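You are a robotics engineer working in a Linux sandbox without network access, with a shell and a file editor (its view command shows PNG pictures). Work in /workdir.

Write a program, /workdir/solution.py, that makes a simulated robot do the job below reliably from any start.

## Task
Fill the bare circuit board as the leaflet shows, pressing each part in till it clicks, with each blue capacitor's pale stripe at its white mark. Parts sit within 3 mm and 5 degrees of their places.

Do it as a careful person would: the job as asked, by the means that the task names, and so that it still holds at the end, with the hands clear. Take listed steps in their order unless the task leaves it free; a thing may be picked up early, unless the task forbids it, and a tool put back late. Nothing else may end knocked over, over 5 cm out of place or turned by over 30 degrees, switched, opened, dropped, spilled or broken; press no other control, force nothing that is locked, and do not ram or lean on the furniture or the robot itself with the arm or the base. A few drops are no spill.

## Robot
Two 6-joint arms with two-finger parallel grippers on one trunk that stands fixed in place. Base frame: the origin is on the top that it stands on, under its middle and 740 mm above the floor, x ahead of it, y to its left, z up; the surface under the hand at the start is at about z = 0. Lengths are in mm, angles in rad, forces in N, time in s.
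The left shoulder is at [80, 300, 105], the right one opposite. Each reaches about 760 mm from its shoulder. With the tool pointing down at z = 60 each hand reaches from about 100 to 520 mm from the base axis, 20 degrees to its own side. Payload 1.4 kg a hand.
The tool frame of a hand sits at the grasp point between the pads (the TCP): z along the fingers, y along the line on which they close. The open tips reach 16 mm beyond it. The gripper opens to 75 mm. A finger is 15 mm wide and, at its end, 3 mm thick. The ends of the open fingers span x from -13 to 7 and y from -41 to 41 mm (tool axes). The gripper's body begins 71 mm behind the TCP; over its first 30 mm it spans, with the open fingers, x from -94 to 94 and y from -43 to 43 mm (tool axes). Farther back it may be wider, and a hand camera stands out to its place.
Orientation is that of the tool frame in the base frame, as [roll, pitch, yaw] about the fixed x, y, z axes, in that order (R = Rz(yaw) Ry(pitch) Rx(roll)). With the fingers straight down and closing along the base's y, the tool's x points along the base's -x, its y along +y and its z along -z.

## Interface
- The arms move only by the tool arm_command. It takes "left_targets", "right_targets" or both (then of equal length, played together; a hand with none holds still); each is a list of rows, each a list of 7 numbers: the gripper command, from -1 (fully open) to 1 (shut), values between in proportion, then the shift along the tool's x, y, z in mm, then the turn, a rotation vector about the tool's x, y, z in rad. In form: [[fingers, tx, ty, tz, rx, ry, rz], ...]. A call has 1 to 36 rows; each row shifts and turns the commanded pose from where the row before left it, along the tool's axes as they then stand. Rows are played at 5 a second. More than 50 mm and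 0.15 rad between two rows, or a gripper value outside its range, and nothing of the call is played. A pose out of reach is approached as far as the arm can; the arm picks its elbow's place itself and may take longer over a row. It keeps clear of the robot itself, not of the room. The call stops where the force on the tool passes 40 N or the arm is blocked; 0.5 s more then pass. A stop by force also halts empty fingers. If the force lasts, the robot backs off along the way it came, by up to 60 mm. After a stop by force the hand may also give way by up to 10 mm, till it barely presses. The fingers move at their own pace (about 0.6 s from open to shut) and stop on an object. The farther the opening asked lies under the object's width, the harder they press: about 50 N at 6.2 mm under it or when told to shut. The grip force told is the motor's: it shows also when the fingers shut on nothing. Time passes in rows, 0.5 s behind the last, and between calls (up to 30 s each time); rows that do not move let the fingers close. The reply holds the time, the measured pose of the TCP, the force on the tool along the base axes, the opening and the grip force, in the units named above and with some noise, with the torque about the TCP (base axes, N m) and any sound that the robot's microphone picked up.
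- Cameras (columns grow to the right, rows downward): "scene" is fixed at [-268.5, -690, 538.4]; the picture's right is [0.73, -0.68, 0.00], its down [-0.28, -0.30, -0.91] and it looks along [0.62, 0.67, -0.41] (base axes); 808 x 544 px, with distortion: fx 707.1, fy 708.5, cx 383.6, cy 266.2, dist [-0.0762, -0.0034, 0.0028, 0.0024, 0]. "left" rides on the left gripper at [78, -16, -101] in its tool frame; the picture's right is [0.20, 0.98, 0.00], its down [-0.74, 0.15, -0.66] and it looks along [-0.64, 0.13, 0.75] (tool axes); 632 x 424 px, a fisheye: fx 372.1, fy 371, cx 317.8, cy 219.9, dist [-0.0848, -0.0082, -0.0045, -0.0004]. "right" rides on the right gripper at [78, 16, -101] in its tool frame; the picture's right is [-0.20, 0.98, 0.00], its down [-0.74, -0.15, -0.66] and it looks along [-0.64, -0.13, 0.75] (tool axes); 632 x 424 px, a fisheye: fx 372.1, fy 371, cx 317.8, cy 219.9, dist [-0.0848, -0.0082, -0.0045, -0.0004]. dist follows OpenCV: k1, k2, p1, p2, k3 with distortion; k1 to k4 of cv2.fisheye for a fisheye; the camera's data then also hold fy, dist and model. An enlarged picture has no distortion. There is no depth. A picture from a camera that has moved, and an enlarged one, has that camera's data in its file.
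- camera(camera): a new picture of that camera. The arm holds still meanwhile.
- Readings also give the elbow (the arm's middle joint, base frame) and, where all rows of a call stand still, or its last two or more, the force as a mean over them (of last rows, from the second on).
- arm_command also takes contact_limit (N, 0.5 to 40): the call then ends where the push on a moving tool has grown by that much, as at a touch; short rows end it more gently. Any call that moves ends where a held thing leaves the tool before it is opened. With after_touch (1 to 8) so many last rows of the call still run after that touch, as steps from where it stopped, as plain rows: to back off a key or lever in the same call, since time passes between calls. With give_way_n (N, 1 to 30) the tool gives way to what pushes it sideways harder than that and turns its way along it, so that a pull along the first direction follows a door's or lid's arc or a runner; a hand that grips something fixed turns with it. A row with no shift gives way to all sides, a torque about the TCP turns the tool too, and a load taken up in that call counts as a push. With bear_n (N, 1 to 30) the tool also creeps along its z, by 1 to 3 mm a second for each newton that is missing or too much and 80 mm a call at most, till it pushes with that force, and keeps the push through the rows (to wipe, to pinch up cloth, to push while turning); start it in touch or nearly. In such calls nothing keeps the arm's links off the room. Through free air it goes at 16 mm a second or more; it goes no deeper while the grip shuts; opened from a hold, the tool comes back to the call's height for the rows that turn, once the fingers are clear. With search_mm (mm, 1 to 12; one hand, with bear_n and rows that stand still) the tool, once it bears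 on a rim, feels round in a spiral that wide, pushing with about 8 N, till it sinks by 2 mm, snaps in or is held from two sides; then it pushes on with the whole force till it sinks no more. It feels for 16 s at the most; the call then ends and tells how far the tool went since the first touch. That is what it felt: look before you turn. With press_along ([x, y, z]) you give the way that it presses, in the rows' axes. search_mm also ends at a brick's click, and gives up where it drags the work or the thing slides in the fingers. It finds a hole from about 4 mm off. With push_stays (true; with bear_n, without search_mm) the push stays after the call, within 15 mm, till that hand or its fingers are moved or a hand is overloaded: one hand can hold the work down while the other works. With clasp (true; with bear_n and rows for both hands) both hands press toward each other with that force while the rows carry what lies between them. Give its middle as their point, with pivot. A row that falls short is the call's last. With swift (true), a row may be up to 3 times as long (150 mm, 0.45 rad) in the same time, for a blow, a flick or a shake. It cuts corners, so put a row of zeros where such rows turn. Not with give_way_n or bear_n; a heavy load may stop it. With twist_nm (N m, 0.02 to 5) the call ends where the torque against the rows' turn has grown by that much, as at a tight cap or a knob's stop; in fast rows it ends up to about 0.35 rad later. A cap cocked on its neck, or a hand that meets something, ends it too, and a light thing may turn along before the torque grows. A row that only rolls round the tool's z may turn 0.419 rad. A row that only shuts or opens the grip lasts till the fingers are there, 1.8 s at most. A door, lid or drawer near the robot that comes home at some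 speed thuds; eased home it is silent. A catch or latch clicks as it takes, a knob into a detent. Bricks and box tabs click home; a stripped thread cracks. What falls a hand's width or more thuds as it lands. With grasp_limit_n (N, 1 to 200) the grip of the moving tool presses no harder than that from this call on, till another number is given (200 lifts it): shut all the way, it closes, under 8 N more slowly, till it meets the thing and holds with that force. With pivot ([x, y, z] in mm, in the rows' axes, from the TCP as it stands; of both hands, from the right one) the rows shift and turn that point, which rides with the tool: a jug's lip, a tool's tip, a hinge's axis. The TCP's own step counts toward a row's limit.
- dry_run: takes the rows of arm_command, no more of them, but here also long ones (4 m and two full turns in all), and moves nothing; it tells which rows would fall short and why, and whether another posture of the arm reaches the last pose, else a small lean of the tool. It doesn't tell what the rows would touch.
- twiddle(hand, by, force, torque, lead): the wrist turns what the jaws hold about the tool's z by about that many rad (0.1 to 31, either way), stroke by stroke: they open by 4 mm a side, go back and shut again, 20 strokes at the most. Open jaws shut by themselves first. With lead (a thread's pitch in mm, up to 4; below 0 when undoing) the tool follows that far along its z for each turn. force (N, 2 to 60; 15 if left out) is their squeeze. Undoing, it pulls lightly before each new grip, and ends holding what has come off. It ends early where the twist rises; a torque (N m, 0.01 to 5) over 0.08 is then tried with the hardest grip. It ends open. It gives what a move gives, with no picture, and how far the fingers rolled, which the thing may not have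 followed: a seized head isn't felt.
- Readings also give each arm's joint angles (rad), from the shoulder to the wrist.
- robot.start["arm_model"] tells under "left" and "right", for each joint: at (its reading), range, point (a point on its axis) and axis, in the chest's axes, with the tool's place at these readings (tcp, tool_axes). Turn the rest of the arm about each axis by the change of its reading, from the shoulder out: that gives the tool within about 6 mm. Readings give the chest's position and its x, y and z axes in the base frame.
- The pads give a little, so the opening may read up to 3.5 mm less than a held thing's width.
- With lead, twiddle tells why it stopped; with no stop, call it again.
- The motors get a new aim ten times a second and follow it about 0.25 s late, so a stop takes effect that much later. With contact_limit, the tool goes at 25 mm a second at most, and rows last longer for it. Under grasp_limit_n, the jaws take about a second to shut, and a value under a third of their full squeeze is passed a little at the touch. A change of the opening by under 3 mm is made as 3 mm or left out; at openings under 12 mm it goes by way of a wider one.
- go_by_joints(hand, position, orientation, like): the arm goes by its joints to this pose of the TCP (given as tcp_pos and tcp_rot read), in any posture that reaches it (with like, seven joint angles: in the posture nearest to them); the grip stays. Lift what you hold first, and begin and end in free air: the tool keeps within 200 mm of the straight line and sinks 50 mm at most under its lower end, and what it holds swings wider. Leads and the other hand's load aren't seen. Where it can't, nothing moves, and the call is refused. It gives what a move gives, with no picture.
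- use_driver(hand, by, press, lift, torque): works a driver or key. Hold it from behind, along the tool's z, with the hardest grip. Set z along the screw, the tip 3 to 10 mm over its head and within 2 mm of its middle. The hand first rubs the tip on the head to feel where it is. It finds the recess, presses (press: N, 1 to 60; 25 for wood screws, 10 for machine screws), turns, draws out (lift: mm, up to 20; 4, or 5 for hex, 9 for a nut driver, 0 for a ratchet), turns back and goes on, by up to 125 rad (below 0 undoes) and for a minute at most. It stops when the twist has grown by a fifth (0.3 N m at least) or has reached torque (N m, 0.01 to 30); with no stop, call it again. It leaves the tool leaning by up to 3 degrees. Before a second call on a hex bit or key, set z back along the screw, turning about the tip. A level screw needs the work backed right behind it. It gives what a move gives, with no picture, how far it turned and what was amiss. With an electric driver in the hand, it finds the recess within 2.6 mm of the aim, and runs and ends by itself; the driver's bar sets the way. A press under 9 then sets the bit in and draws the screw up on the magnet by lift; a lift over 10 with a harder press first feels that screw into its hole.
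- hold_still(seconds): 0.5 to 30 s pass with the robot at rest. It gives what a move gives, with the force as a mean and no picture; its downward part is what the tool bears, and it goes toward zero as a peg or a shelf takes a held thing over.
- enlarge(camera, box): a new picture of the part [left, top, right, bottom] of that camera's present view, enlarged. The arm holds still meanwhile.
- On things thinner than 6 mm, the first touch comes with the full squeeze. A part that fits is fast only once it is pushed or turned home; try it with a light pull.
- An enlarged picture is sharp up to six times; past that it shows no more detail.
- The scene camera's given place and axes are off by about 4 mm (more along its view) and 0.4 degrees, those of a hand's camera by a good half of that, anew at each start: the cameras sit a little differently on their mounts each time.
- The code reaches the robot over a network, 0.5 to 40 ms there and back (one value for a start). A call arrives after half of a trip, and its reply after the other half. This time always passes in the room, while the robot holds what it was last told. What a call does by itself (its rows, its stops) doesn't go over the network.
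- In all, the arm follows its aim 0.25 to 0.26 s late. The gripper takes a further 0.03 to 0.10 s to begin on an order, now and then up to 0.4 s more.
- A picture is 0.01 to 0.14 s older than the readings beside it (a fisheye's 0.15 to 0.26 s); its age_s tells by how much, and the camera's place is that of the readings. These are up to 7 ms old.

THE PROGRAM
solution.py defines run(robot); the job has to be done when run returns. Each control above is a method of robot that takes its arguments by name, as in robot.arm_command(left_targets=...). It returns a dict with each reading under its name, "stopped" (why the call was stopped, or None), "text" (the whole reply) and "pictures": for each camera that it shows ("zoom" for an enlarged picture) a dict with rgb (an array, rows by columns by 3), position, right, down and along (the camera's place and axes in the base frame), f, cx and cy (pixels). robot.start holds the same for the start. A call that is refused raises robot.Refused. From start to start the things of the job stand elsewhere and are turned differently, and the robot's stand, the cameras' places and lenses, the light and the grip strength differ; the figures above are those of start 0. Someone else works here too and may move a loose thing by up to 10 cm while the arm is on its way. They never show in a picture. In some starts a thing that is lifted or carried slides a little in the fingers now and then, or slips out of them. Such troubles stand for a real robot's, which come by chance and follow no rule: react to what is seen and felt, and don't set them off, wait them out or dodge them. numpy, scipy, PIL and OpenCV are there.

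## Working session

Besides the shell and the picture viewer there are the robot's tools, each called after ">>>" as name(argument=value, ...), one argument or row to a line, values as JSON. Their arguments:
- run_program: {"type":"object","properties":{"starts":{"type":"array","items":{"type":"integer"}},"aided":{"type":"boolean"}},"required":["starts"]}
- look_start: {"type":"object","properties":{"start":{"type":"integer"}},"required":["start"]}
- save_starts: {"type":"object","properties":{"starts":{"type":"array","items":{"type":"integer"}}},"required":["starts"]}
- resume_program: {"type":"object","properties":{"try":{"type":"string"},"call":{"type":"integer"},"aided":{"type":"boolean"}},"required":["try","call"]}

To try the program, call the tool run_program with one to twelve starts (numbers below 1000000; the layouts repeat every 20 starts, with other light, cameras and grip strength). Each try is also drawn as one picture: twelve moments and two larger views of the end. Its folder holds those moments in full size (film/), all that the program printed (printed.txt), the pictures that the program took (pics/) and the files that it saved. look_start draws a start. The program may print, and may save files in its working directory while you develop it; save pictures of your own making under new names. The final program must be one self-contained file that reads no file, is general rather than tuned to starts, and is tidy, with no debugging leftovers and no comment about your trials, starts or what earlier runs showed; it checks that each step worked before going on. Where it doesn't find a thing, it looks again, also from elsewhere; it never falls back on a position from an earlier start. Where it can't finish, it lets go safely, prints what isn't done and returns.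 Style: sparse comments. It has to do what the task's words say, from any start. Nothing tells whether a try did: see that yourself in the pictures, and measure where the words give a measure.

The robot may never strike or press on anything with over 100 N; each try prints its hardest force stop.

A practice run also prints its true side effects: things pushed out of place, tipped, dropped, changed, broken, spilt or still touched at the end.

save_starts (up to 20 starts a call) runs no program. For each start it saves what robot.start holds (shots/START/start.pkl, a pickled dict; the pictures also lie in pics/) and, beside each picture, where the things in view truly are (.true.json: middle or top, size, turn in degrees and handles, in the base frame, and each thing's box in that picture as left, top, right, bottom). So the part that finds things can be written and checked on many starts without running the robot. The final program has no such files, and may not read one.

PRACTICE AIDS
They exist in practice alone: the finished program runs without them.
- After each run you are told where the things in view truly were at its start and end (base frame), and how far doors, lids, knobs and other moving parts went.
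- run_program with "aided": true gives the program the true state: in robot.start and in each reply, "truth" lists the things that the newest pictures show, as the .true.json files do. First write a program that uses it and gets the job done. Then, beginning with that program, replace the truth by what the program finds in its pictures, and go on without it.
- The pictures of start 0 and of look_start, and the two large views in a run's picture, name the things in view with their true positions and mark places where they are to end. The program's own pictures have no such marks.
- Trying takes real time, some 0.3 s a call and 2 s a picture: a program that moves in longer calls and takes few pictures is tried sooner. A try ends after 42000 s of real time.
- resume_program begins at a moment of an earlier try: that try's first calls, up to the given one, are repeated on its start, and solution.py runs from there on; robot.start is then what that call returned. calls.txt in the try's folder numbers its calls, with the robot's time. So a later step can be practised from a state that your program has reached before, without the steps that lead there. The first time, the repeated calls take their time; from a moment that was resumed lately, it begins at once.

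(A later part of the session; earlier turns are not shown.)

View /workdir/shots/0/pics/000_scene.png

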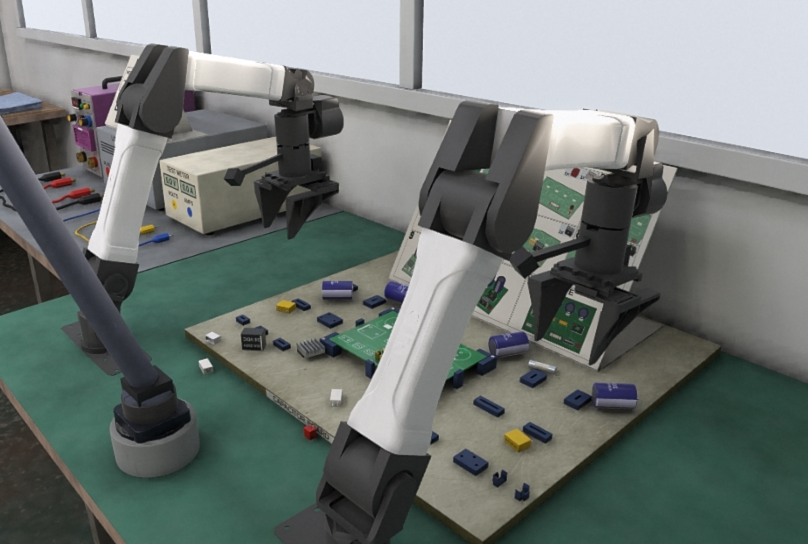

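```bash
cd /workdir; cat > lst.py <<'E'
import json,sys
for s in range(20):
    th={}
    t=json.load(open(f'shots/{s}/pics/000_scene.true.json'))['things']
    print('--- start',s)
    for c in ('left','right'):
        for x in json.load(open(f'shots/{s}/pics/000_{c}.true.json'))['things']:
            if not any(x['name']==y['name'] and x['centre']==y['centre'] for y in t): t.append(x)
    for x in t:
        print('  ',x['name'],x.get('centre'),x['size'],'yaw',x['yaw'],'tilt',x['tilt'],x['foot_top_z'], {k:v for k,v in x.items() if k not in('name','centre','size','yaw','tilt','foot_top_z','box')} or '')
E
python3 lst.py
```

```text
--- start 0
   cartridge fuse [470.0, -222.0, 20.0] [38.0, 10.0, 10.0] yaw 106.0 tilt 0 [15.0, 25.0] 
   white header [179.0, 164.0, 20.0] [20.0, 10.0, 18.0] yaw -83.0 tilt 90 [15.0, 25.0] 
   red header [153.0, -103.0, 9.0] [12.0, 10.0, 18.0] yaw -90.0 tilt 180 [0.0, 19.0] 
   film capacitor [316.0, 172.0, 21.0] [26.0, 11.0, 26.0] yaw 111.0 tilt 90 [15.0, 26.0] 
   film capacitor [314.0, -300.0, 21.0] [26.0, 11.0, 26.0] yaw -101.0 tilt 90 [15.0, 26.0] 
   power relay [214.0, 109.0, 29.0] [32.0, 27.0, 26.0] yaw 132.0 tilt 90 [15.0, 42.0] 
   cement resistor [211.0, -85.0, 20.0] [14.0, 10.0, 30.0] yaw 135.0 tilt 90 [15.0, 25.0] 
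   cement resistor [140.0, 126.0, 5.0] [14.0, 10.0, 30.0] yaw 166.0 tilt 90 [0.0, 10.0] 
   finned rectifier [263.0, 37.0, 23.0] [30.0, 15.0, 38.0] yaw -13.0 tilt 90 [15.0, 30.0] 
   ring choke [462.0, -33.0, 25.0] [34.0, 22.0, 41.0] yaw -112.0 tilt 97 [11.0, 38.0] 
   electrolytic capacitor [408.0, 144.0, 31.0] [32.0, 32.0, 56.0] yaw 47.0 tilt 90 [14.0, 48.0] 
   electrolytic capacitor [474.0, 65.0, 31.0] [32.0, 32.0, 56.0] yaw 9.0 tilt 90 [11.0, 51.0] 
   electrolytic capacitor [472.0, -164.0, 31.0] [32.0, 32.0, 56.0] yaw -116.0 tilt 90 [15.0, 48.0] 
   electrolytic capacitor [465.0, -339.0, 31.0] [32.0, 32.0, 56.0] yaw -137.0 tilt 90 [14.0, 48.0] 
   bare board [353.0, -70.0, 38.0] [190.0, 130.0, 14.0] yaw -90.0 tilt 0 [31.0, 45.0] 
   board kit pallet [443.0, -70.0, 20.0] [600.0, 560.0, 39.0] yaw -90.0 tilt 0 [0.0, 39.0] 
--- start 1
   cartridge fuse [188.0, -53.0, 20.0] [38.0, 10.0, 10.0] yaw -143.0 tilt 0 [15.0, 25.0] 
   white header [237.0, 112.0, 20.0] [20.0, 10.0, 18.0] yaw -170.0 tilt 90 [15.0, 25.0] 
   red header [297.0, 52.0, 20.0] [12.0, 10.0, 18.0] yaw -162.0 tilt 90 [15.0, 25.0] 
   film capacitor [395.0, 202.0, 21.0] [26.0, 11.0, 26.0] yaw 65.0 tilt 90 [15.0, 26.0] 
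   film capacitor [271.0, -387.0, 13.0] [26.0, 11.0, 26.0] yaw -9.0 tilt 180 [0.0, 26.0] 
   power relay [222.0, -134.0, 28.0] [32.0, 27.0, 26.0] yaw -91.0 tilt 0 [15.0, 41.0] 
   cement resistor [365.0, 169.0, 20.0] [14.0, 10.0, 30.0] yaw -153.0 tilt 90 [15.0, 25.0] 
   cement resistor [399.0, 239.0, 12.0] [14.0, 10.0, 30.0] yaw 5.0 tilt 39 [-3.0, 28.0] 
   finned rectifier [232.0, -189.0, 24.0] [30.0, 15.0, 38.0] yaw -17.0 tilt 85 [15.0, 33.0] 
   ring choke [236.0, 14.0, 25.0] [34.0, 22.0, 41.0] yaw -71.0 tilt 97 [11.0, 38.0] 
   electrolytic capacitor [438.0, 160.0, 45.0] [32.0, 32.0, 56.0] yaw -90.0 tilt 0 [17.0, 73.0] 
   electrolytic capacitor [466.0, 36.0, 31.0] [32.0, 32.0, 56.0] yaw 104.0 tilt 90 [15.0, 47.0] 
   electrolytic capacitor [438.0, -230.0, 45.0] [32.0, 32.0, 56.0] yaw -90.0 tilt 0 [17.0, 73.0] 
   electrolytic capacitor [473.0, -325.0, 31.0] [32.0, 32.0, 56.0] yaw -2.0 tilt 90 [15.0, 47.0] 
   bare board [353.0, -70.0, 38.0] [190.0, 130.0, 14.0] yaw -90.0 tilt 0 [31.0, 45.0] 
   board kit pallet [443.0, -70.0, 20.0] [600.0, 560.0, 39.0] yaw -90.0 tilt 0 [0.0, 39.0] 
--- start 2
   cartridge fuse [414.0, -446.0, 5.0] [38.0, 10.0, 10.0] yaw -150.0 tilt 174 [0.0, 11.0] 
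   white header [468.0, 193.0, 10.0] [20.0, 10.0, 18.0] yaw 174.0 tilt 90 [0.0, 20.0] 
   red header [573.0, -393.0, 20.0] [12.0, 10.0, 18.0] yaw 179.0 tilt 90 [15.0, 25.0] 
   film capacitor [345.0, 124.0, 21.0] [26.0, 11.0, 26.0] yaw 127.0 tilt 90 [15.0, 26.0] 
   film capacitor [323.0, -331.0, 21.0] [26.0, 11.0, 26.0] yaw 12.0 tilt 90 [15.0, 26.0] 
   power relay [279.0, 5.0, 28.0] [32.0, 27.0, 26.0] yaw -65.0 tilt 21 [10.0, 47.0] 
   cement resistor [535.0, 33.0, 20.0] [14.0, 10.0, 30.0] yaw 84.0 tilt 90 [15.0, 25.0] 
   cement resistor [204.0, 158.0, 7.0] [14.0, 10.0, 30.0] yaw 10.0 tilt 90 [0.0, 14.0] 
   finned rectifier [244.0, -268.0, 23.0] [30.0, 15.0, 38.0] yaw 142.0 tilt 90 [15.0, 30.0] 
   ring choke [301.0, -170.0, 25.0] [34.0, 22.0, 41.0] yaw 50.0 tilt 97 [11.0, 38.0] 
   electrolytic capacitor [436.0, 142.0, 31.0] [32.0, 32.0, 56.0] yaw 72.0 tilt 90 [9.0, 54.0] 
   electrolytic capacitor [505.0, 76.0, 31.0] [32.0, 32.0, 56.0] yaw 106.0 tilt 90 [14.0, 48.0] 
   electrolytic capacitor [537.0, -281.0, 31.0] [32.0, 32.0, 56.0] yaw 20.0 tilt 90 [13.0, 49.0] 
   electrolytic capacitor [488.0, -398.0, 31.0] [32.0, 32.0, 56.0] yaw 5.0 tilt 91 [11.0, 51.0] 
   bare board [403.0, -120.0, 38.0] [190.0, 130.0, 14.0] yaw -90.0 tilt 0 [31.0, 45.0] 
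   board kit pallet [493.0, -120.0, 20.0] [600.0, 560.0, 39.0] yaw -90.0 tilt 0 [0.0, 39.0] 
--- start 3
   cartridge fuse [250.0, -303.0, 20.0] [38.0, 10.0, 10.0] yaw 29.0 tilt 0 [15.0, 25.0] 
   white header [405.0, 199.0, 22.0] [20.0, 10.0, 18.0] yaw 84.0 tilt 104 [15.0, 29.0] 
   red header [345.0, 144.0, 20.0] [12.0, 10.0, 18.0] yaw 107.0 tilt 90 [15.0, 25.0] 
   film capacitor [378.0, 110.0, 21.0] [26.0, 11.0, 26.0] yaw -97.0 tilt 90 [15.0, 26.0] 
   film capacitor [427.0, -257.0, 21.0] [26.0, 11.0, 26.0] yaw -56.0 tilt 90 [15.0, 26.0] 
   power relay [401.0, 300.0, 14.0] [32.0, 27.0, 26.0] yaw -16.0 tilt 90 [0.0, 27.0] 
   cement resistor [553.0, 275.0, 20.0] [14.0, 10.0, 30.0] yaw 172.0 tilt 90 [15.0, 25.0] 
   cement resistor [588.0, 211.0, 20.0] [14.0, 10.0, 30.0] yaw 103.0 tilt 90 [15.0, 25.0] 
   finned rectifier [506.0, -41.0, 23.0] [30.0, 15.0, 38.0] yaw 136.0 tilt 90 [15.0, 30.0] 
   ring choke [471.0, -313.0, 25.0] [34.0, 22.0, 41.0] yaw -58.0 tilt 97 [11.0, 38.0] 
   electrolytic capacitor [443.0, 125.0, 31.0] [32.0, 32.0, 56.0] yaw -169.0 tilt 90 [15.0, 47.0] 
   electrolytic capacitor [501.0, 29.0, 31.0] [32.0, 32.0, 56.0] yaw 87.0 tilt 90 [15.0, 47.0] 
   electrolytic capacitor [447.0, -197.0, 31.0] [32.0, 32.0, 56.0] yaw 48.0 tilt 90 [15.0, 47.0] 
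   electrolytic capacitor [575.0, -274.0, 31.0] [32.0, 32.0, 56.0] yaw 94.0 tilt 90 [15.0, 47.0] 
   bare board [403.0, -20.0, 38.0] [190.0, 130.0, 14.0] yaw -90.0 tilt 0 [31.0, 45.0] 
   board kit pallet [493.0, -20.0, 20.0] [600.0, 560.0, 39.0] yaw -90.0 tilt 0 [0.0, 39.0] 
--- start 4
   cartridge fuse [289.0, -92.0, 20.0] [38.0, 10.0, 10.0] yaw 139.0 tilt 0 [15.0, 25.0] 
   white header [251.0, 86.0, 20.0] [20.0, 10.0, 18.0] yaw 0.0 tilt 90 [15.0, 25.0] 
   red header [217.0, -148.0, 20.0] [12.0, 10.0, 18.0] yaw 112.0 tilt 90 [15.0, 25.0] 
   film capacitor [440.0, 170.0, 21.0] [26.0, 11.0, 26.0] yaw -13.0 tilt 90 [15.0, 26.0] 
   film capacitor [353.0, -257.0, 21.0] [26.0, 11.0, 26.0] yaw -19.0 tilt 90 [15.0, 26.0] 
   power relay [545.0, 250.0, 28.0] [32.0, 27.0, 26.0] yaw -159.0 tilt 0 [15.0, 41.0] 
   cement resistor [517.0, 29.0, 20.0] [14.0, 10.0, 30.0] yaw -124.0 tilt 90 [15.0, 25.0] 
   cement resistor [534.0, 295.0, 5.0] [14.0, 10.0, 30.0] yaw -77.0 tilt 90 [0.0, 10.0] 
   finned rectifier [201.0, -300.0, 16.0] [30.0, 15.0, 38.0] yaw -134.0 tilt 111 [-4.0, 35.0] 
   ring choke [485.0, -153.0, 28.0] [34.0, 22.0, 41.0] yaw -72.0 tilt 88 [15.0, 41.0] 
   electrolytic capacitor [535.0, 199.0, 31.0] [32.0, 32.0, 56.0] yaw -83.0 tilt 90 [14.0, 49.0] 
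   electrolytic capacitor [486.0, 111.0, 30.0] [32.0, 32.0, 56.0] yaw -99.0 tilt 90 [11.0, 50.0] 
   electrolytic capacitor [523.0, -93.0, 31.0] [32.0, 32.0, 56.0] yaw -64.0 tilt 90 [11.0, 51.0] 
   electrolytic capacitor [470.0, -217.0, 30.0] [32.0, 32.0, 56.0] yaw 144.0 tilt 90 [11.0, 50.0] 
   bare board [403.0, -20.0, 38.0] [190.0, 130.0, 14.0] yaw -90.0 tilt 0 [31.0, 45.0] 
   board kit pallet [493.0, -20.0, 20.0] [600.0, 560.0, 39.0] yaw -90.0 tilt 0 [0.0, 39.0] 
--- start 5
   cartridge fuse [486.0, -225.0, 20.0] [38.0, 10.0, 10.0] yaw -123.0 tilt 0 [15.0, 25.0] 
   white header [192.0, 131.0, 20.0] [20.0, 10.0, 18.0] yaw 174.0 tilt 90 [15.0, 25.0] 
   red header [300.0, 2.0, 20.0] [12.0, 10.0, 18.0] yaw -58.0 tilt 90 [15.0, 25.0] 
   film capacitor [288.0, 132.0, 21.0] [26.0, 11.0, 26.0] yaw -164.0 tilt 90 [15.0, 26.0] 
   film capacitor [321.0, -391.0, 21.0] [26.0, 11.0, 26.0] yaw -167.0 tilt 90 [15.0, 26.0] 
   power relay [254.0, 63.0, 28.0] [32.0, 27.0, 26.0] yaw 23.0 tilt 16 [11.0, 46.0] 
   cement resistor [373.0, 106.0, 20.0] [14.0, 10.0, 30.0] yaw -155.0 tilt 90 [15.0, 25.0] 
   cement resistor [207.0, -72.0, 20.0] [14.0, 10.0, 30.0] yaw -144.0 tilt 90 [15.0, 25.0] 
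   finned rectifier [237.0, -162.0, 23.0] [30.0, 15.0, 38.0] yaw 42.0 tilt 90 [15.0, 30.0] 
   ring choke [270.0, -353.0, 27.0] [34.0, 22.0, 41.0] yaw 171.0 tilt 101 [9.0, 45.0] 
   electrolytic capacitor [426.0, 67.0, 30.0] [32.0, 32.0, 56.0] yaw 99.0 tilt 90 [11.0, 50.0] 
   electrolytic capacitor [382.0, 4.0, 30.0] [32.0, 32.0, 56.0] yaw -6.0 tilt 90 [11.0, 50.0] 
   electrolytic capacitor [376.0, -347.0, 30.0] [32.0, 32.0, 56.0] yaw 41.0 tilt 90 [8.0, 53.0] 
   electrolytic capacitor [456.0, -391.0, 31.0] [32.0, 32.0, 56.0] yaw -50.0 tilt 90 [14.0, 48.0] 
   bare board [353.0, -120.0, 38.0] [190.0, 130.0, 14.0] yaw -90.0 tilt 0 [31.0, 45.0] 
   board kit pallet [443.0, -120.0, 20.0] [600.0, 560.0, 39.0] yaw -90.0 tilt 0 [0.0, 39.0] 
--- start 6
   cartridge fuse [468.0, -18.0, 20.0] [38.0, 10.0, 10.0] yaw -68.0 tilt 0 [15.0, 25.0] 
   white header [446.0, 118.0, 20.0] [20.0, 10.0, 18.0] yaw 22.0 tilt 90 [15.0, 25.0] 
   red header [318.0, -200.0, 20.0] [12.0, 10.0, 18.0] yaw 17.0 tilt 90 [15.0, 25.0] 
   film capacitor [296.0, 255.0, 21.0] [26.0, 11.0, 26.0] yaw -18.0 tilt 90 [15.0, 26.0] 
   film capacitor [382.0, -168.0, 21.0] [26.0, 11.0, 26.0] yaw 136.0 tilt 90 [15.0, 26.0] 
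   power relay [407.0, 182.0, 28.0] [32.0, 27.0, 26.0] yaw -84.0 tilt 0 [15.0, 41.0] 
   cement resistor [150.0, -77.0, 7.0] [14.0, 10.0, 30.0] yaw 157.0 tilt 90 [0.0, 14.0] 
   cement resistor [194.0, -29.0, 20.0] [14.0, 10.0, 30.0] yaw 97.0 tilt 90 [15.0, 25.0] 
   finned rectifier [225.0, 110.0, 23.0] [30.0, 15.0, 38.0] yaw -103.0 tilt 90 [15.0, 30.0] 
   ring choke [453.0, -268.0, 24.0] [34.0, 22.0, 41.0] yaw -113.0 tilt 97 [11.0, 38.0] 
   electrolytic capacitor [380.0, 280.0, 31.0] [32.0, 32.0, 56.0] yaw 140.0 tilt 90 [13.0, 49.0] 
   electrolytic capacitor [486.0, 173.0, 31.0] [32.0, 32.0, 56.0] yaw -21.0 tilt 90 [12.0, 50.0] 
   electrolytic capacitor [439.0, -169.0, 30.0] [32.0, 32.0, 56.0] yaw -74.0 tilt 90 [8.0, 53.0] 
   electrolytic capacitor [410.0, -251.0, 31.0] [32.0, 32.0, 56.0] yaw 2.0 tilt 91 [11.0, 51.0] 
   bare board [353.0, 30.0, 38.0] [190.0, 130.0, 14.0] yaw -90.0 tilt 0 [31.0, 45.0] 
   board kit pallet [443.0, 30.0, 20.0] [600.0, 560.0, 39.0] yaw -90.0 tilt 0 [0.0, 39.0] 
--- start 7
   cartridge fuse [267.0, -18.0, 20.0] [38.0, 10.0, 10.0] yaw 171.0 tilt 0 [15.0, 25.0] 
   white header [348.0, -179.0, 20.0] [20.0, 10.0, 18.0] yaw 78.0 tilt 90 [15.0, 25.0] 
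   red header [239.0, -223.0, 20.0] [12.0, 10.0, 18.0] yaw -14.0 tilt 90 [15.0, 25.0] 
   film capacitor [393.0, 182.0, 21.0] [26.0, 11.0, 26.0] yaw 165.0 tilt 90 [15.0, 26.0] 
   film capacitor [374.0, -333.0, 12.0] [26.0, 11.0, 26.0] yaw 93.0 tilt 90 [0.0, 25.0] 
   power relay [524.0, 4.0, 28.0] [32.0, 27.0, 26.0] yaw -109.0 tilt 0 [15.0, 41.0] 
   cement resistor [329.0, 155.0, 20.0] [14.0, 10.0, 30.0] yaw 149.0 tilt 90 [15.0, 25.0] 
   cement resistor [250.0, 80.0, 20.0] [14.0, 10.0, 30.0] yaw 130.0 tilt 90 [15.0, 25.0] 
   finned rectifier [427.0, -177.0, 23.0] [30.0, 15.0, 38.0] yaw -80.0 tilt 90 [15.0, 30.0] 
   ring choke [501.0, -53.0, 25.0] [34.0, 22.0, 41.0] yaw 4.0 tilt 97 [11.0, 38.0] 
   electrolytic capacitor [483.0, 250.0, 31.0] [32.0, 32.0, 56.0] yaw 66.0 tilt 90 [9.0, 54.0] 
   electrolytic capacitor [533.0, 106.0, 31.0] [32.0, 32.0, 56.0] yaw -5.0 tilt 90 [8.0, 54.0] 
   electrolytic capacitor [527.0, -148.0, 31.0] [32.0, 32.0, 56.0] yaw 16.0 tilt 90 [10.0, 52.0] 
   electrolytic capacitor [517.0, -220.0, 31.0] [32.0, 32.0, 56.0] yaw -79.0 tilt 90 [12.0, 50.0] 
   bare board [403.0, -20.0, 38.0] [190.0, 130.0, 14.0] yaw -90.0 tilt 0 [31.0, 45.0] 
   board kit pallet [493.0, -20.0, 20.0] [600.0, 560.0, 39.0] yaw -90.0 tilt 0 [0.0, 39.0] 
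--- start 8
   cartridge fuse [546.0, -221.0, 20.0] [38.0, 10.0, 10.0] yaw -33.0 tilt 0 [15.0, 25.0] 
   red header [198.0, 16.0, 5.0] [12.0, 10.0, 18.0] yaw 26.0 tilt 90 [0.0, 10.0] 
   film capacitor [429.0, 227.0, 21.0] [26.0, 11.0, 26.0] yaw -171.0 tilt 90 [15.0, 26.0] 
   film capacitor [362.0, -254.0, 21.0] [26.0, 11.0, 26.0] yaw 6.0 tilt 90 [15.0, 26.0] 
   power relay [193.0, 215.0, 14.0] [32.0, 27.0, 26.0] yaw 78.0 tilt 90 [0.0, 27.0] 
   cement resistor [193.0, 126.0, 5.0] [14.0, 10.0, 30.0] yaw 1.0 tilt 90 [0.0, 10.0] 
   cement resistor [522.0, 125.0, 20.0] [14.0, 10.0, 30.0] yaw -4.0 tilt 90 [15.0, 25.0] 
   finned rectifier [395.0, -286.0, 14.0] [30.0, 15.0, 38.0] yaw 10.0 tilt 129 [-4.0, 32.0] 
   ring choke [472.0, -285.0, 17.0] [34.0, 22.0, 41.0] yaw -47.0 tilt 115 [-8.0, 42.0] 
   electrolytic capacitor [543.0, 281.0, 31.0] [32.0, 32.0, 56.0] yaw 28.0 tilt 90 [11.0, 51.0] 
   electrolytic capacitor [488.0, 190.0, 45.0] [32.0, 32.0, 56.0] yaw -90.0 tilt 0 [17.0, 73.0] 
   electrolytic capacitor [502.0, -168.0, 30.0] [32.0, 32.0, 56.0] yaw -63.0 tilt 90 [8.0, 53.0] 
   electrolytic capacitor [528.0, -299.0, 15.0] [32.0, 32.0, 56.0] yaw -102.0 tilt 90 [-7.0, 38.0] 
   bare board [403.0, 30.0, 38.0] [190.0, 130.0, 14.0] yaw -90.0 tilt 0 [31.0, 45.0] 
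   board kit pallet [493.0, 30.0, 20.0] [600.0, 560.0, 39.0] yaw -90.0 tilt 0 [0.0, 39.0] 
   leaflet [664.0, 30.0, 148.0] [420.0, 193.0, 265.0] yaw -90.0 tilt 0 [15.0, 280.0] 
--- start 9
   cartridge fuse [204.0, -201.0, 15.0] [38.0, 10.0, 10.0] yaw -1.0 tilt 35 [0.0, 30.0] 
   white header [337.0, 301.0, 20.0] [20.0, 10.0, 18.0] yaw 99.0 tilt 90 [15.0, 25.0] 
   red header [270.0, -197.0, 20.0] [12.0, 10.0, 18.0] yaw -89.0 tilt 90 [15.0, 25.0] 
   film capacitor [433.0, 275.0, 21.0] [26.0, 11.0, 26.0] yaw -136.0 tilt 90 [15.0, 26.0] 
   film capacitor [443.0, -260.0, 21.0] [26.0, 11.0, 26.0] yaw 121.0 tilt 90 [15.0, 26.0] 
   power relay [437.0, 359.0, 16.0] [32.0, 27.0, 26.0] yaw -87.0 tilt 90 [0.0, 32.0] 
   cement resistor [246.0, 218.0, 20.0] [14.0, 10.0, 30.0] yaw 150.0 tilt 90 [15.0, 25.0] 
   cement resistor [227.0, 123.0, 20.0] [14.0, 10.0, 30.0] yaw -13.0 tilt 90 [15.0, 25.0] 
   finned rectifier [354.0, -220.0, 23.0] [30.0, 15.0, 38.0] yaw -68.0 tilt 90 [15.0, 30.0] 
   ring choke [217.0, -143.0, 25.0] [34.0, 22.0, 41.0] yaw 165.0 tilt 97 [11.0, 38.0] 
   electrolytic capacitor [527.0, 300.0, 31.0] [32.0, 32.0, 56.0] yaw -1.0 tilt 90 [10.0, 52.0] 
   electrolytic capacitor [445.0, 229.0, 31.0] [32.0, 32.0, 56.0] yaw 147.0 tilt 90 [11.0, 51.0] 
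   electrolytic capacitor [506.0, -87.0, 30.0] [32.0, 32.0, 56.0] yaw 96.0 tilt 90 [11.0, 50.0] 
   electrolytic capacitor [599.0, -344.0, 16.0] [32.0, 32.0, 56.0] yaw 129.0 tilt 90 [-6.0, 39.0] 
   bare board [403.0, 30.0, 38.0] [190.0, 130.0, 14.0] yaw -90.0 tilt 0 [31.0, 45.0] 
   board kit pallet [493.0, 30.0, 20.0] [600.0, 560.0, 39.0] yaw -90.0 tilt 0 [0.0, 39.0] 
--- start 10
   cartridge fuse [543.0, -364.0, 20.0] [38.0, 10.0, 10.0] yaw -180.0 tilt 0 [15.0, 25.0] 
   white header [438.0, 81.0, 20.0] [20.0, 10.0, 18.0] yaw -33.0 tilt 90 [15.0, 25.0] 
   red header [231.0, -310.0, 20.0] [12.0, 10.0, 18.0] yaw -69.0 tilt 90 [15.0, 25.0] 
   film capacitor [431.0, 148.0, 21.0] [26.0, 11.0, 26.0] yaw -167.0 tilt 90 [15.0, 26.0] 
   film capacitor [359.0, -275.0, 21.0] [26.0, 11.0, 26.0] yaw 42.0 tilt 90 [15.0, 26.0] 
   power relay [280.0, 210.0, 28.0] [32.0, 27.0, 26.0] yaw -175.0 tilt 21 [10.0, 47.0] 
   cement resistor [197.0, -121.0, 5.0] [14.0, 10.0, 30.0] yaw 148.0 tilt 90 [0.0, 10.0] 
   cement resistor [314.0, 15.0, 20.0] [14.0, 10.0, 30.0] yaw -51.0 tilt 90 [15.0, 25.0] 
   finned rectifier [302.0, -95.0, 23.0] [30.0, 15.0, 38.0] yaw 80.0 tilt 90 [15.0, 30.0] 
   ring choke [163.0, -11.0, 10.0] [34.0, 22.0, 41.0] yaw -67.0 tilt 97 [-4.0, 23.0] 
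   electrolytic capacitor [530.0, 205.0, 31.0] [32.0, 32.0, 56.0] yaw 115.0 tilt 90 [14.0, 48.0] 
   electrolytic capacitor [524.0, 132.0, 31.0] [32.0, 32.0, 56.0] yaw 64.0 tilt 90 [14.0, 48.0] 
   electrolytic capacitor [523.0, -140.0, 31.0] [32.0, 32.0, 56.0] yaw 113.0 tilt 90 [15.0, 48.0] 
   electrolytic capacitor [449.0, -277.0, 31.0] [32.0, 32.0, 56.0] yaw 25.0 tilt 90 [14.0, 48.0] 
   bare board [403.0, -70.0, 38.0] [190.0, 130.0, 14.0] yaw -90.0 tilt 0 [31.0, 45.0] 
   board kit pallet [493.0, -70.0, 20.0] [600.0, 560.0, 39.0] yaw -90.0 tilt 0 [0.0, 39.0] 
--- start 11
   cartridge fuse [276.0, -26.0, 20.0] [38.0, 10.0, 10.0] yaw -137.0 tilt 0 [15.0, 25.0] 
   white header [258.0, 49.0, 20.0] [20.0, 10.0, 18.0] yaw -54.0 tilt 90 [15.0, 25.0] 
   red header [571.0, -292.0, 20.0] [12.0, 10.0, 18.0] yaw -170.0 tilt 90 [15.0, 25.0] 
   film capacitor [333.0, 161.0, 21.0] [26.0, 11.0, 26.0] yaw 17.0 tilt 90 [15.0, 26.0] 
   film capacitor [390.0, -303.0, 21.0] [26.0, 11.0, 26.0] yaw -170.0 tilt 90 [15.0, 26.0] 
   power relay [407.0, 188.0, 29.0] [32.0, 27.0, 26.0] yaw 135.0 tilt 5 [15.0, 43.0] 
   cement resistor [454.0, 255.0, 20.0] [14.0, 10.0, 30.0] yaw -34.0 tilt 90 [15.0, 25.0] 
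   cement resistor [298.0, 57.0, 20.0] [14.0, 10.0, 30.0] yaw -90.0 tilt 90 [15.0, 25.0] 
   finned rectifier [346.0, -207.0, 23.0] [30.0, 15.0, 38.0] yaw 70.0 tilt 90 [15.0, 30.0] 
   ring choke [229.0, -296.0, 25.0] [34.0, 22.0, 41.0] yaw -170.0 tilt 97 [11.0, 38.0] 
   electrolytic capacitor [554.0, 157.0, 30.0] [32.0, 32.0, 56.0] yaw -2.0 tilt 90 [8.0, 53.0] 
   electrolytic capacitor [447.0, 132.0, 31.0] [32.0, 32.0, 56.0] yaw 75.0 tilt 90 [15.0, 47.0] 
   electrolytic capacitor [441.0, -251.0, 31.0] [32.0, 32.0, 56.0] yaw -21.0 tilt 90 [11.0, 51.0] 
   electrolytic capacitor [518.0, -298.0, 31.0] [32.0, 32.0, 56.0] yaw 153.0 tilt 90 [9.0, 54.0] 
   bare board [403.0, -20.0, 38.0] [190.0, 130.0, 14.0] yaw -90.0 tilt 0 [31.0, 45.0] 
   board kit pallet [493.0, -20.0, 20.0] [600.0, 560.0, 39.0] yaw -90.0 tilt 0 [0.0, 39.0] 
--- start 12
   cartridge fuse [233.0, -206.0, 20.0] [38.0, 10.0, 10.0] yaw 87.0 tilt 0 [15.0, 25.0] 
   white header [286.0, -34.0, 20.0] [20.0, 10.0, 18.0] yaw -106.0 tilt 90 [15.0, 25.0] 
   red header [203.0, -259.0, 6.0] [12.0, 10.0, 18.0] yaw 154.0 tilt 90 [0.0, 12.0] 
   film capacitor [366.0, 224.0, 21.0] [26.0, 11.0, 26.0] yaw -7.0 tilt 90 [15.0, 26.0] 
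   film capacitor [346.0, -301.0, 21.0] [26.0, 11.0, 26.0] yaw -107.0 tilt 90 [15.0, 26.0] 
   power relay [265.0, 133.0, 28.0] [32.0, 27.0, 26.0] yaw 145.0 tilt 21 [10.0, 47.0] 
   cement resistor [216.0, -117.0, 20.0] [14.0, 10.0, 30.0] yaw 158.0 tilt 90 [15.0, 25.0] 
   cement resistor [544.0, 161.0, 20.0] [14.0, 10.0, 30.0] yaw 150.0 tilt 90 [15.0, 25.0] 
   finned rectifier [521.0, -228.0, 23.0] [30.0, 15.0, 38.0] yaw 48.0 tilt 90 [15.0, 30.0] 
   ring choke [271.0, -89.0, 25.0] [34.0, 22.0, 41.0] yaw 6.0 tilt 97 [11.0, 38.0] 
   electrolytic capacitor [567.0, 251.0, 31.0] [32.0, 32.0, 56.0] yaw 9.0 tilt 90 [15.0, 47.0] 
   electrolytic capacitor [472.0, 110.0, 30.0] [32.0, 32.0, 56.0] yaw -129.0 tilt 90 [11.0, 50.0] 
   electrolytic capacitor [443.0, -205.0, 31.0] [32.0, 32.0, 56.0] yaw 141.0 tilt 90 [15.0, 47.0] 
   electrolytic capacitor [442.0, -266.0, 31.0] [32.0, 32.0, 56.0] yaw 117.0 tilt 90 [15.0, 47.0] 
   bare board [403.0, -20.0, 38.0] [190.0, 130.0, 14.0] yaw -90.0 tilt 0 [31.0, 45.0] 
   board kit pallet [493.0, -20.0, 20.0] [600.0, 560.0, 39.0] yaw -90.0 tilt 0 [0.0, 39.0] 
--- start 13
   cartridge fuse [125.0, -171.0, 5.0] [38.0, 10.0, 10.0] yaw 56.0 tilt 136 [-2.0, 13.0] 
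   white header [428.0, 244.0, 10.0] [20.0, 10.0, 18.0] yaw -70.0 tilt 90 [0.0, 20.0] 
   red header [162.0, -117.0, 20.0] [12.0, 10.0, 18.0] yaw 70.0 tilt 90 [15.0, 25.0] 
   film capacitor [280.0, 172.0, 21.0] [26.0, 11.0, 26.0] yaw -138.0 tilt 90 [15.0, 26.0] 
   film capacitor [346.0, -351.0, 21.0] [26.0, 11.0, 26.0] yaw -148.0 tilt 90 [15.0, 26.0] 
   power relay [203.0, 162.0, 28.0] [32.0, 27.0, 26.0] yaw -29.0 tilt 0 [15.0, 41.0] 
   cement resistor [381.0, 214.0, 20.0] [14.0, 10.0, 30.0] yaw -65.0 tilt 90 [15.0, 25.0] 
   cement resistor [403.0, 48.0, 20.0] [14.0, 10.0, 30.0] yaw 76.0 tilt 90 [15.0, 25.0] 
   finned rectifier [363.0, -298.0, 33.0] [30.0, 15.0, 38.0] yaw -61.0 tilt 38 [11.0, 54.0] 
   ring choke [380.0, -214.0, 25.0] [34.0, 22.0, 41.0] yaw -117.0 tilt 97 [11.0, 38.0] 
   electrolytic capacitor [383.0, 169.0, 31.0] [32.0, 32.0, 56.0] yaw -90.0 tilt 90 [15.0, 47.0] 
   electrolytic capacitor [459.0, 118.0, 30.0] [32.0, 32.0, 56.0] yaw -81.0 tilt 90 [11.0, 50.0] 
   electrolytic capacitor [478.0, -171.0, 31.0] [32.0, 32.0, 56.0] yaw -53.0 tilt 90 [15.0, 47.0] 
   electrolytic capacitor [404.0, -279.0, 31.0] [32.0, 32.0, 56.0] yaw -61.0 tilt 90 [15.0, 47.0] 
   bare board [353.0, -70.0, 38.0] [190.0, 130.0, 14.0] yaw -90.0 tilt 0 [31.0, 45.0] 
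   board kit pallet [443.0, -70.0, 20.0] [600.0, 560.0, 39.0] yaw -90.0 tilt 0 [0.0, 39.0] 
--- start 14
   cartridge fuse [270.0, -48.0, 20.0] [38.0, 10.0, 10.0] yaw -123.0 tilt 0 [15.0, 25.0] 
   white header [421.0, 243.0, 20.0] [20.0, 10.0, 18.0] yaw 83.0 tilt 90 [15.0, 25.0] 
   red header [325.0, -269.0, 20.0] [12.0, 10.0, 18.0] yaw 67.0 tilt 90 [15.0, 25.0] 
   film capacitor [347.0, 117.0, 21.0] [26.0, 11.0, 26.0] yaw 136.0 tilt 90 [15.0, 26.0] 
   film capacitor [396.0, -290.0, 21.0] [26.0, 11.0, 26.0] yaw 21.0 tilt 90 [15.0, 26.0] 
   power relay [357.0, 204.0, 28.0] [32.0, 27.0, 26.0] yaw -166.0 tilt 0 [15.0, 41.0] 
   cement resistor [378.0, 292.0, 11.0] [14.0, 10.0, 30.0] yaw -13.0 tilt 47 [-4.0, 26.0] 
   cement resistor [355.0, 293.0, 7.0] [14.0, 10.0, 30.0] yaw -2.0 tilt 90 [0.0, 14.0] 
   finned rectifier [199.0, -152.0, 16.0] [30.0, 15.0, 38.0] yaw 60.0 tilt 79 [-1.0, 33.0] 
   ring choke [464.0, -250.0, 29.0] [34.0, 22.0, 41.0] yaw 44.0 tilt 85 [15.0, 43.0] 
   electrolytic capacitor [444.0, 151.0, 31.0] [32.0, 32.0, 56.0] yaw -88.0 tilt 90 [10.0, 52.0] 
   electrolytic capacitor [514.0, 57.0, 31.0] [32.0, 32.0, 56.0] yaw -5.0 tilt 90 [11.0, 51.0] 
   electrolytic capacitor [455.0, -186.0, 31.0] [32.0, 32.0, 56.0] yaw 26.0 tilt 90 [12.0, 50.0] 
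   electrolytic capacitor [488.0, -378.0, 16.0] [32.0, 32.0, 56.0] yaw 134.0 tilt 90 [-6.0, 38.0] 
   bare board [403.0, -20.0, 38.0] [190.0, 130.0, 14.0] yaw -90.0 tilt 0 [31.0, 45.0] 
   board kit pallet [493.0, -20.0, 20.0] [600.0, 560.0, 39.0] yaw -90.0 tilt 0 [0.0, 39.0] 
--- start 15
   cartridge fuse [524.0, -253.0, 20.0] [38.0, 10.0, 10.0] yaw 147.0 tilt 0 [15.0, 25.0] 
   white header [346.0, 79.0, 20.0] [20.0, 10.0, 18.0] yaw 130.0 tilt 90 [15.0, 25.0] 
   red header [382.0, -278.0, 20.0] [12.0, 10.0, 18.0] yaw 41.0 tilt 90 [15.0, 25.0] 
   film capacitor [360.0, 169.0, 21.0] [26.0, 11.0, 26.0] yaw 149.0 tilt 90 [15.0, 26.0] 
   film capacitor [445.0, -377.0, 16.0] [26.0, 11.0, 26.0] yaw 34.0 tilt 119 [0.0, 32.0] 
   power relay [443.0, 248.0, 16.0] [32.0, 27.0, 26.0] yaw 76.0 tilt 90 [0.0, 32.0] 
   cement resistor [347.0, -202.0, 20.0] [14.0, 10.0, 30.0] yaw 101.0 tilt 90 [15.0, 25.0] 
   cement resistor [486.0, 202.0, 20.0] [14.0, 10.0, 30.0] yaw 52.0 tilt 90 [15.0, 25.0] 
   finned rectifier [196.0, -252.0, 13.0] [30.0, 15.0, 38.0] yaw 61.0 tilt 70 [-2.0, 27.0] 
   ring choke [498.0, 3.0, 25.0] [34.0, 22.0, 41.0] yaw -157.0 tilt 97 [11.0, 38.0] 
   electrolytic capacitor [522.0, 162.0, 30.0] [32.0, 32.0, 56.0] yaw 162.0 tilt 90 [11.0, 50.0] 
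   electrolytic capacitor [517.0, 66.0, 31.0] [32.0, 32.0, 56.0] yaw 160.0 tilt 90 [11.0, 51.0] 
   electrolytic capacitor [471.0, -199.0, 30.0] [32.0, 32.0, 56.0] yaw 122.0 tilt 90 [11.0, 50.0] 
   electrolytic capacitor [499.0, -301.0, 45.0] [32.0, 32.0, 56.0] yaw -90.0 tilt 0 [17.0, 73.0] 
   bare board [403.0, -70.0, 38.0] [190.0, 130.0, 14.0] yaw -90.0 tilt 0 [31.0, 45.0] 
   board kit pallet [493.0, -70.0, 20.0] [600.0, 560.0, 39.0] yaw -90.0 tilt 0 [0.0, 39.0] 
--- start 16
   cartridge fuse [566.0, -288.0, 20.0] [38.0, 10.0, 10.0] yaw 75.0 tilt 0 [15.0, 25.0] 
   white header [241.0, 29.0, 20.0] [20.0, 10.0, 18.0] yaw 17.0 tilt 90 [15.0, 25.0] 
   red header [373.0, -300.0, 20.0] [12.0, 10.0, 18.0] yaw -47.0 tilt 90 [15.0, 25.0] 
   film capacitor [360.0, 249.0, 21.0] [26.0, 11.0, 26.0] yaw -90.0 tilt 90 [15.0, 26.0] 
   film capacitor [417.0, -335.0, 13.0] [26.0, 11.0, 26.0] yaw 11.0 tilt 180 [0.0, 26.0] 
   power relay [304.0, -77.0, 28.0] [32.0, 27.0, 26.0] yaw -116.0 tilt 0 [15.0, 41.0] 
   cement resistor [544.0, 151.0, 20.0] [14.0, 10.0, 30.0] yaw -44.0 tilt 90 [15.0, 25.0] 
   cement resistor [313.0, 191.0, 22.0] [14.0, 10.0, 30.0] yaw 101.0 tilt 97 [15.0, 29.0] 
   finned rectifier [307.0, -332.0, 16.0] [30.0, 15.0, 38.0] yaw 33.0 tilt 117 [-4.0, 36.0] 
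   ring choke [243.0, -232.0, 25.0] [34.0, 22.0, 41.0] yaw 140.0 tilt 97 [11.0, 38.0] 
   electrolytic capacitor [435.0, 248.0, 31.0] [32.0, 32.0, 56.0] yaw -11.0 tilt 90 [13.0, 50.0] 
   electrolytic capacitor [461.0, 180.0, 31.0] [32.0, 32.0, 56.0] yaw 93.0 tilt 90 [11.0, 51.0] 
   electrolytic capacitor [428.0, -200.0, 31.0] [32.0, 32.0, 56.0] yaw -84.0 tilt 90 [9.0, 53.0] 
   electrolytic capacitor [422.0, -284.0, 31.0] [32.0, 32.0, 56.0] yaw -164.0 tilt 90 [11.0, 51.0] 
   bare board [403.0, -20.0, 38.0] [190.0, 130.0, 14.0] yaw -90.0 tilt 0 [31.0, 45.0] 
   board kit pallet [493.0, -20.0, 20.0] [600.0, 560.0, 39.0] yaw -90.0 tilt 0 [0.0, 39.0] 
--- start 17
   cartridge fuse [456.0, -215.0, 20.0] [38.0, 10.0, 10.0] yaw 45.0 tilt 0 [15.0, 25.0] 
   white header [224.0, -47.0, 20.0] [20.0, 10.0, 18.0] yaw -14.0 tilt 90 [15.0, 25.0] 
   red header [502.0, 127.0, 20.0] [12.0, 10.0, 18.0] yaw 86.0 tilt 90 [15.0, 25.0] 
   film capacitor [332.0, 320.0, 21.0] [26.0, 11.0, 26.0] yaw 36.0 tilt 90 [15.0, 26.0] 
   film capacitor [326.0, -228.0, 13.0] [26.0, 11.0, 26.0] yaw 164.0 tilt 43 [-4.0, 31.0] 
   power relay [179.0, 5.0, 16.0] [32.0, 27.0, 26.0] yaw -153.0 tilt 90 [0.0, 32.0] 
   cement resistor [275.0, 320.0, 20.0] [14.0, 10.0, 30.0] yaw -147.0 tilt 90 [15.0, 25.0] 
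   cement resistor [246.0, 245.0, 20.0] [14.0, 10.0, 30.0] yaw 9.0 tilt 90 [15.0, 25.0] 
   finned rectifier [411.0, -196.0, 23.0] [30.0, 15.0, 38.0] yaw -170.0 tilt 90 [15.0, 30.0] 
   ring choke [247.0, -184.0, 25.0] [34.0, 22.0, 41.0] yaw 97.0 tilt 97 [11.0, 38.0] 
   electrolytic capacitor [440.0, 317.0, 30.0] [32.0, 32.0, 56.0] yaw -108.0 tilt 90 [11.0, 50.0] 
   electrolytic capacitor [509.0, 190.0, 31.0] [32.0, 32.0, 56.0] yaw -81.0 tilt 90 [11.0, 51.0] 
   electrolytic capacitor [428.0, -81.0, 31.0] [32.0, 32.0, 56.0] yaw 14.0 tilt 90 [9.0, 53.0] 
   electrolytic capacitor [436.0, -145.0, 31.0] [32.0, 32.0, 56.0] yaw 160.0 tilt 90 [10.0, 53.0] 
   bare board [403.0, 80.0, 38.0] [190.0, 130.0, 14.0] yaw -90.0 tilt 0 [31.0, 45.0] 
   board kit pallet [493.0, 80.0, 20.0] [600.0, 560.0, 39.0] yaw -90.0 tilt 0 [0.0, 39.0] 
--- start 18
   cartridge fuse [194.0, -310.0, 5.0] [38.0, 10.0, 10.0] yaw -124.0 tilt 174 [0.0, 11.0] 
   white header [308.0, -143.0, 20.0] [20.0, 10.0, 18.0] yaw 175.0 tilt 90 [15.0, 25.0] 
   film capacitor [444.0, 152.0, 21.0] [26.0, 11.0, 26.0] yaw -49.0 tilt 90 [15.0, 26.0] 
   film capacitor [330.0, -267.0, 21.0] [26.0, 11.0, 26.0] yaw 76.0 tilt 90 [15.0, 26.0] 
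   power relay [274.0, 51.0, 28.0] [32.0, 27.0, 26.0] yaw -153.0 tilt 0 [15.0, 41.0] 
   cement resistor [546.0, -43.0, 20.0] [14.0, 10.0, 30.0] yaw -8.0 tilt 90 [15.0, 25.0] 
   cement resistor [219.0, 2.0, 20.0] [14.0, 10.0, 30.0] yaw 97.0 tilt 90 [15.0, 25.0] 
   finned rectifier [298.0, -43.0, 23.0] [30.0, 15.0, 38.0] yaw 178.0 tilt 90 [15.0, 30.0] 
   ring choke [164.0, -35.0, 10.0] [34.0, 22.0, 41.0] yaw -131.0 tilt 97 [-4.0, 23.0] 
   electrolytic capacitor [521.0, 149.0, 31.0] [32.0, 32.0, 56.0] yaw -25.0 tilt 90 [15.0, 47.0] 
   electrolytic capacitor [537.0, -3.0, 31.0] [32.0, 32.0, 56.0] yaw -88.0 tilt 90 [15.0, 47.0] 
   electrolytic capacitor [529.0, -209.0, 31.0] [32.0, 32.0, 56.0] yaw -70.0 tilt 90 [15.0, 47.0] 
   electrolytic capacitor [465.0, -390.0, 23.0] [32.0, 32.0, 56.0] yaw -117.0 tilt 67 [-2.0, 48.0] 
   bare board [403.0, -70.0, 38.0] [190.0, 130.0, 14.0] yaw -90.0 tilt 0 [31.0, 45.0] 
   board kit pallet [493.0, -70.0, 20.0] [600.0, 560.0, 39.0] yaw -90.0 tilt 0 [0.0, 39.0] 
   leaflet [664.0, -70.0, 148.0] [420.0, 193.0, 265.0] yaw -90.0 tilt 0 [15.0, 280.0] 
--- start 19
   cartridge fuse [325.0, -292.0, 20.0] [38.0, 10.0, 10.0] yaw -94.0 tilt 0 [15.0, 25.0] 
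   white header [357.0, -176.0, 20.0] [20.0, 10.0, 18.0] yaw -97.0 tilt 90 [15.0, 25.0] 
   red header [392.0, 107.0, 20.0] [12.0, 10.0, 18.0] yaw -142.0 tilt 90 [15.0, 25.0] 
   film capacitor [388.0, 246.0, 21.0] [26.0, 11.0, 26.0] yaw 84.0 tilt 90 [15.0, 26.0] 
   film capacitor [393.0, -255.0, 30.0] [26.0, 11.0, 26.0] yaw -90.0 tilt 0 [17.0, 43.0] 
   power relay [239.0, 251.0, 28.0] [32.0, 27.0, 26.0] yaw 74.0 tilt 0 [15.0, 41.0] 
   cement resistor [325.0, 108.0, 20.0] [14.0, 10.0, 30.0] yaw 141.0 tilt 90 [15.0, 25.0] 
   cement resistor [415.0, 275.0, 20.0] [14.0, 10.0, 30.0] yaw 93.0 tilt 90 [15.0, 25.0] 
   finned rectifier [528.0, -63.0, 23.0] [30.0, 15.0, 38.0] yaw -109.0 tilt 90 [15.0, 30.0] 
   ring choke [570.0, -286.0, 25.0] [34.0, 22.0, 41.0] yaw -98.0 tilt 97 [11.0, 38.0] 
   electrolytic capacitor [532.0, 145.0, 31.0] [32.0, 32.0, 56.0] yaw -101.0 tilt 90 [12.0, 50.0] 
   electrolytic capacitor [527.0, 89.0, 31.0] [32.0, 32.0, 56.0] yaw -116.0 tilt 90 [13.0, 49.0] 
   electrolytic capacitor [455.0, -222.0, 31.0] [32.0, 32.0, 56.0] yaw 95.0 tilt 90 [11.0, 51.0] 
   electrolytic capacitor [440.0, -309.0, 31.0] [32.0, 32.0, 56.0] yaw 15.0 tilt 89 [11.0, 51.0] 
   bare board [403.0, -20.0, 38.0] [190.0, 130.0, 14.0] yaw -90.0 tilt 0 [31.0, 45.0] 
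   board kit pallet [493.0, -20.0, 20.0] [600.0, 560.0, 39.0] yaw -90.0 tilt 0 [0.0, 39.0] 
```

```bash
cd /workdir; python3 -c "
import cv2,numpy as np
for k in range(0,20,4):
    ims=[cv2.imread(f'shots/{s}/pics/000_scene.png') for s in range(k,k+4)]
    print([i.shape for i in ims])
    cv2.imwrite(f'm{k}.png',np.vstack([np.hstack(ims[:2]),np.hstack(ims[2:])]))
"
```

```text
[(544, 808, 3), (544, 808, 3), (544, 808, 3), (544, 808, 3)]
[(544, 808, 3), (544, 808, 3), (544, 808, 3), (544, 808, 3)]
[(544, 808, 3), (544, 808, 3), (544, 808, 3), (544, 808, 3)]
[(544, 808, 3), (544, 808, 3), (544, 808, 3), (544, 808, 3)]
[(544, 808, 3), (544, 808, 3), (544, 808, 3), (544, 808, 3)]
```

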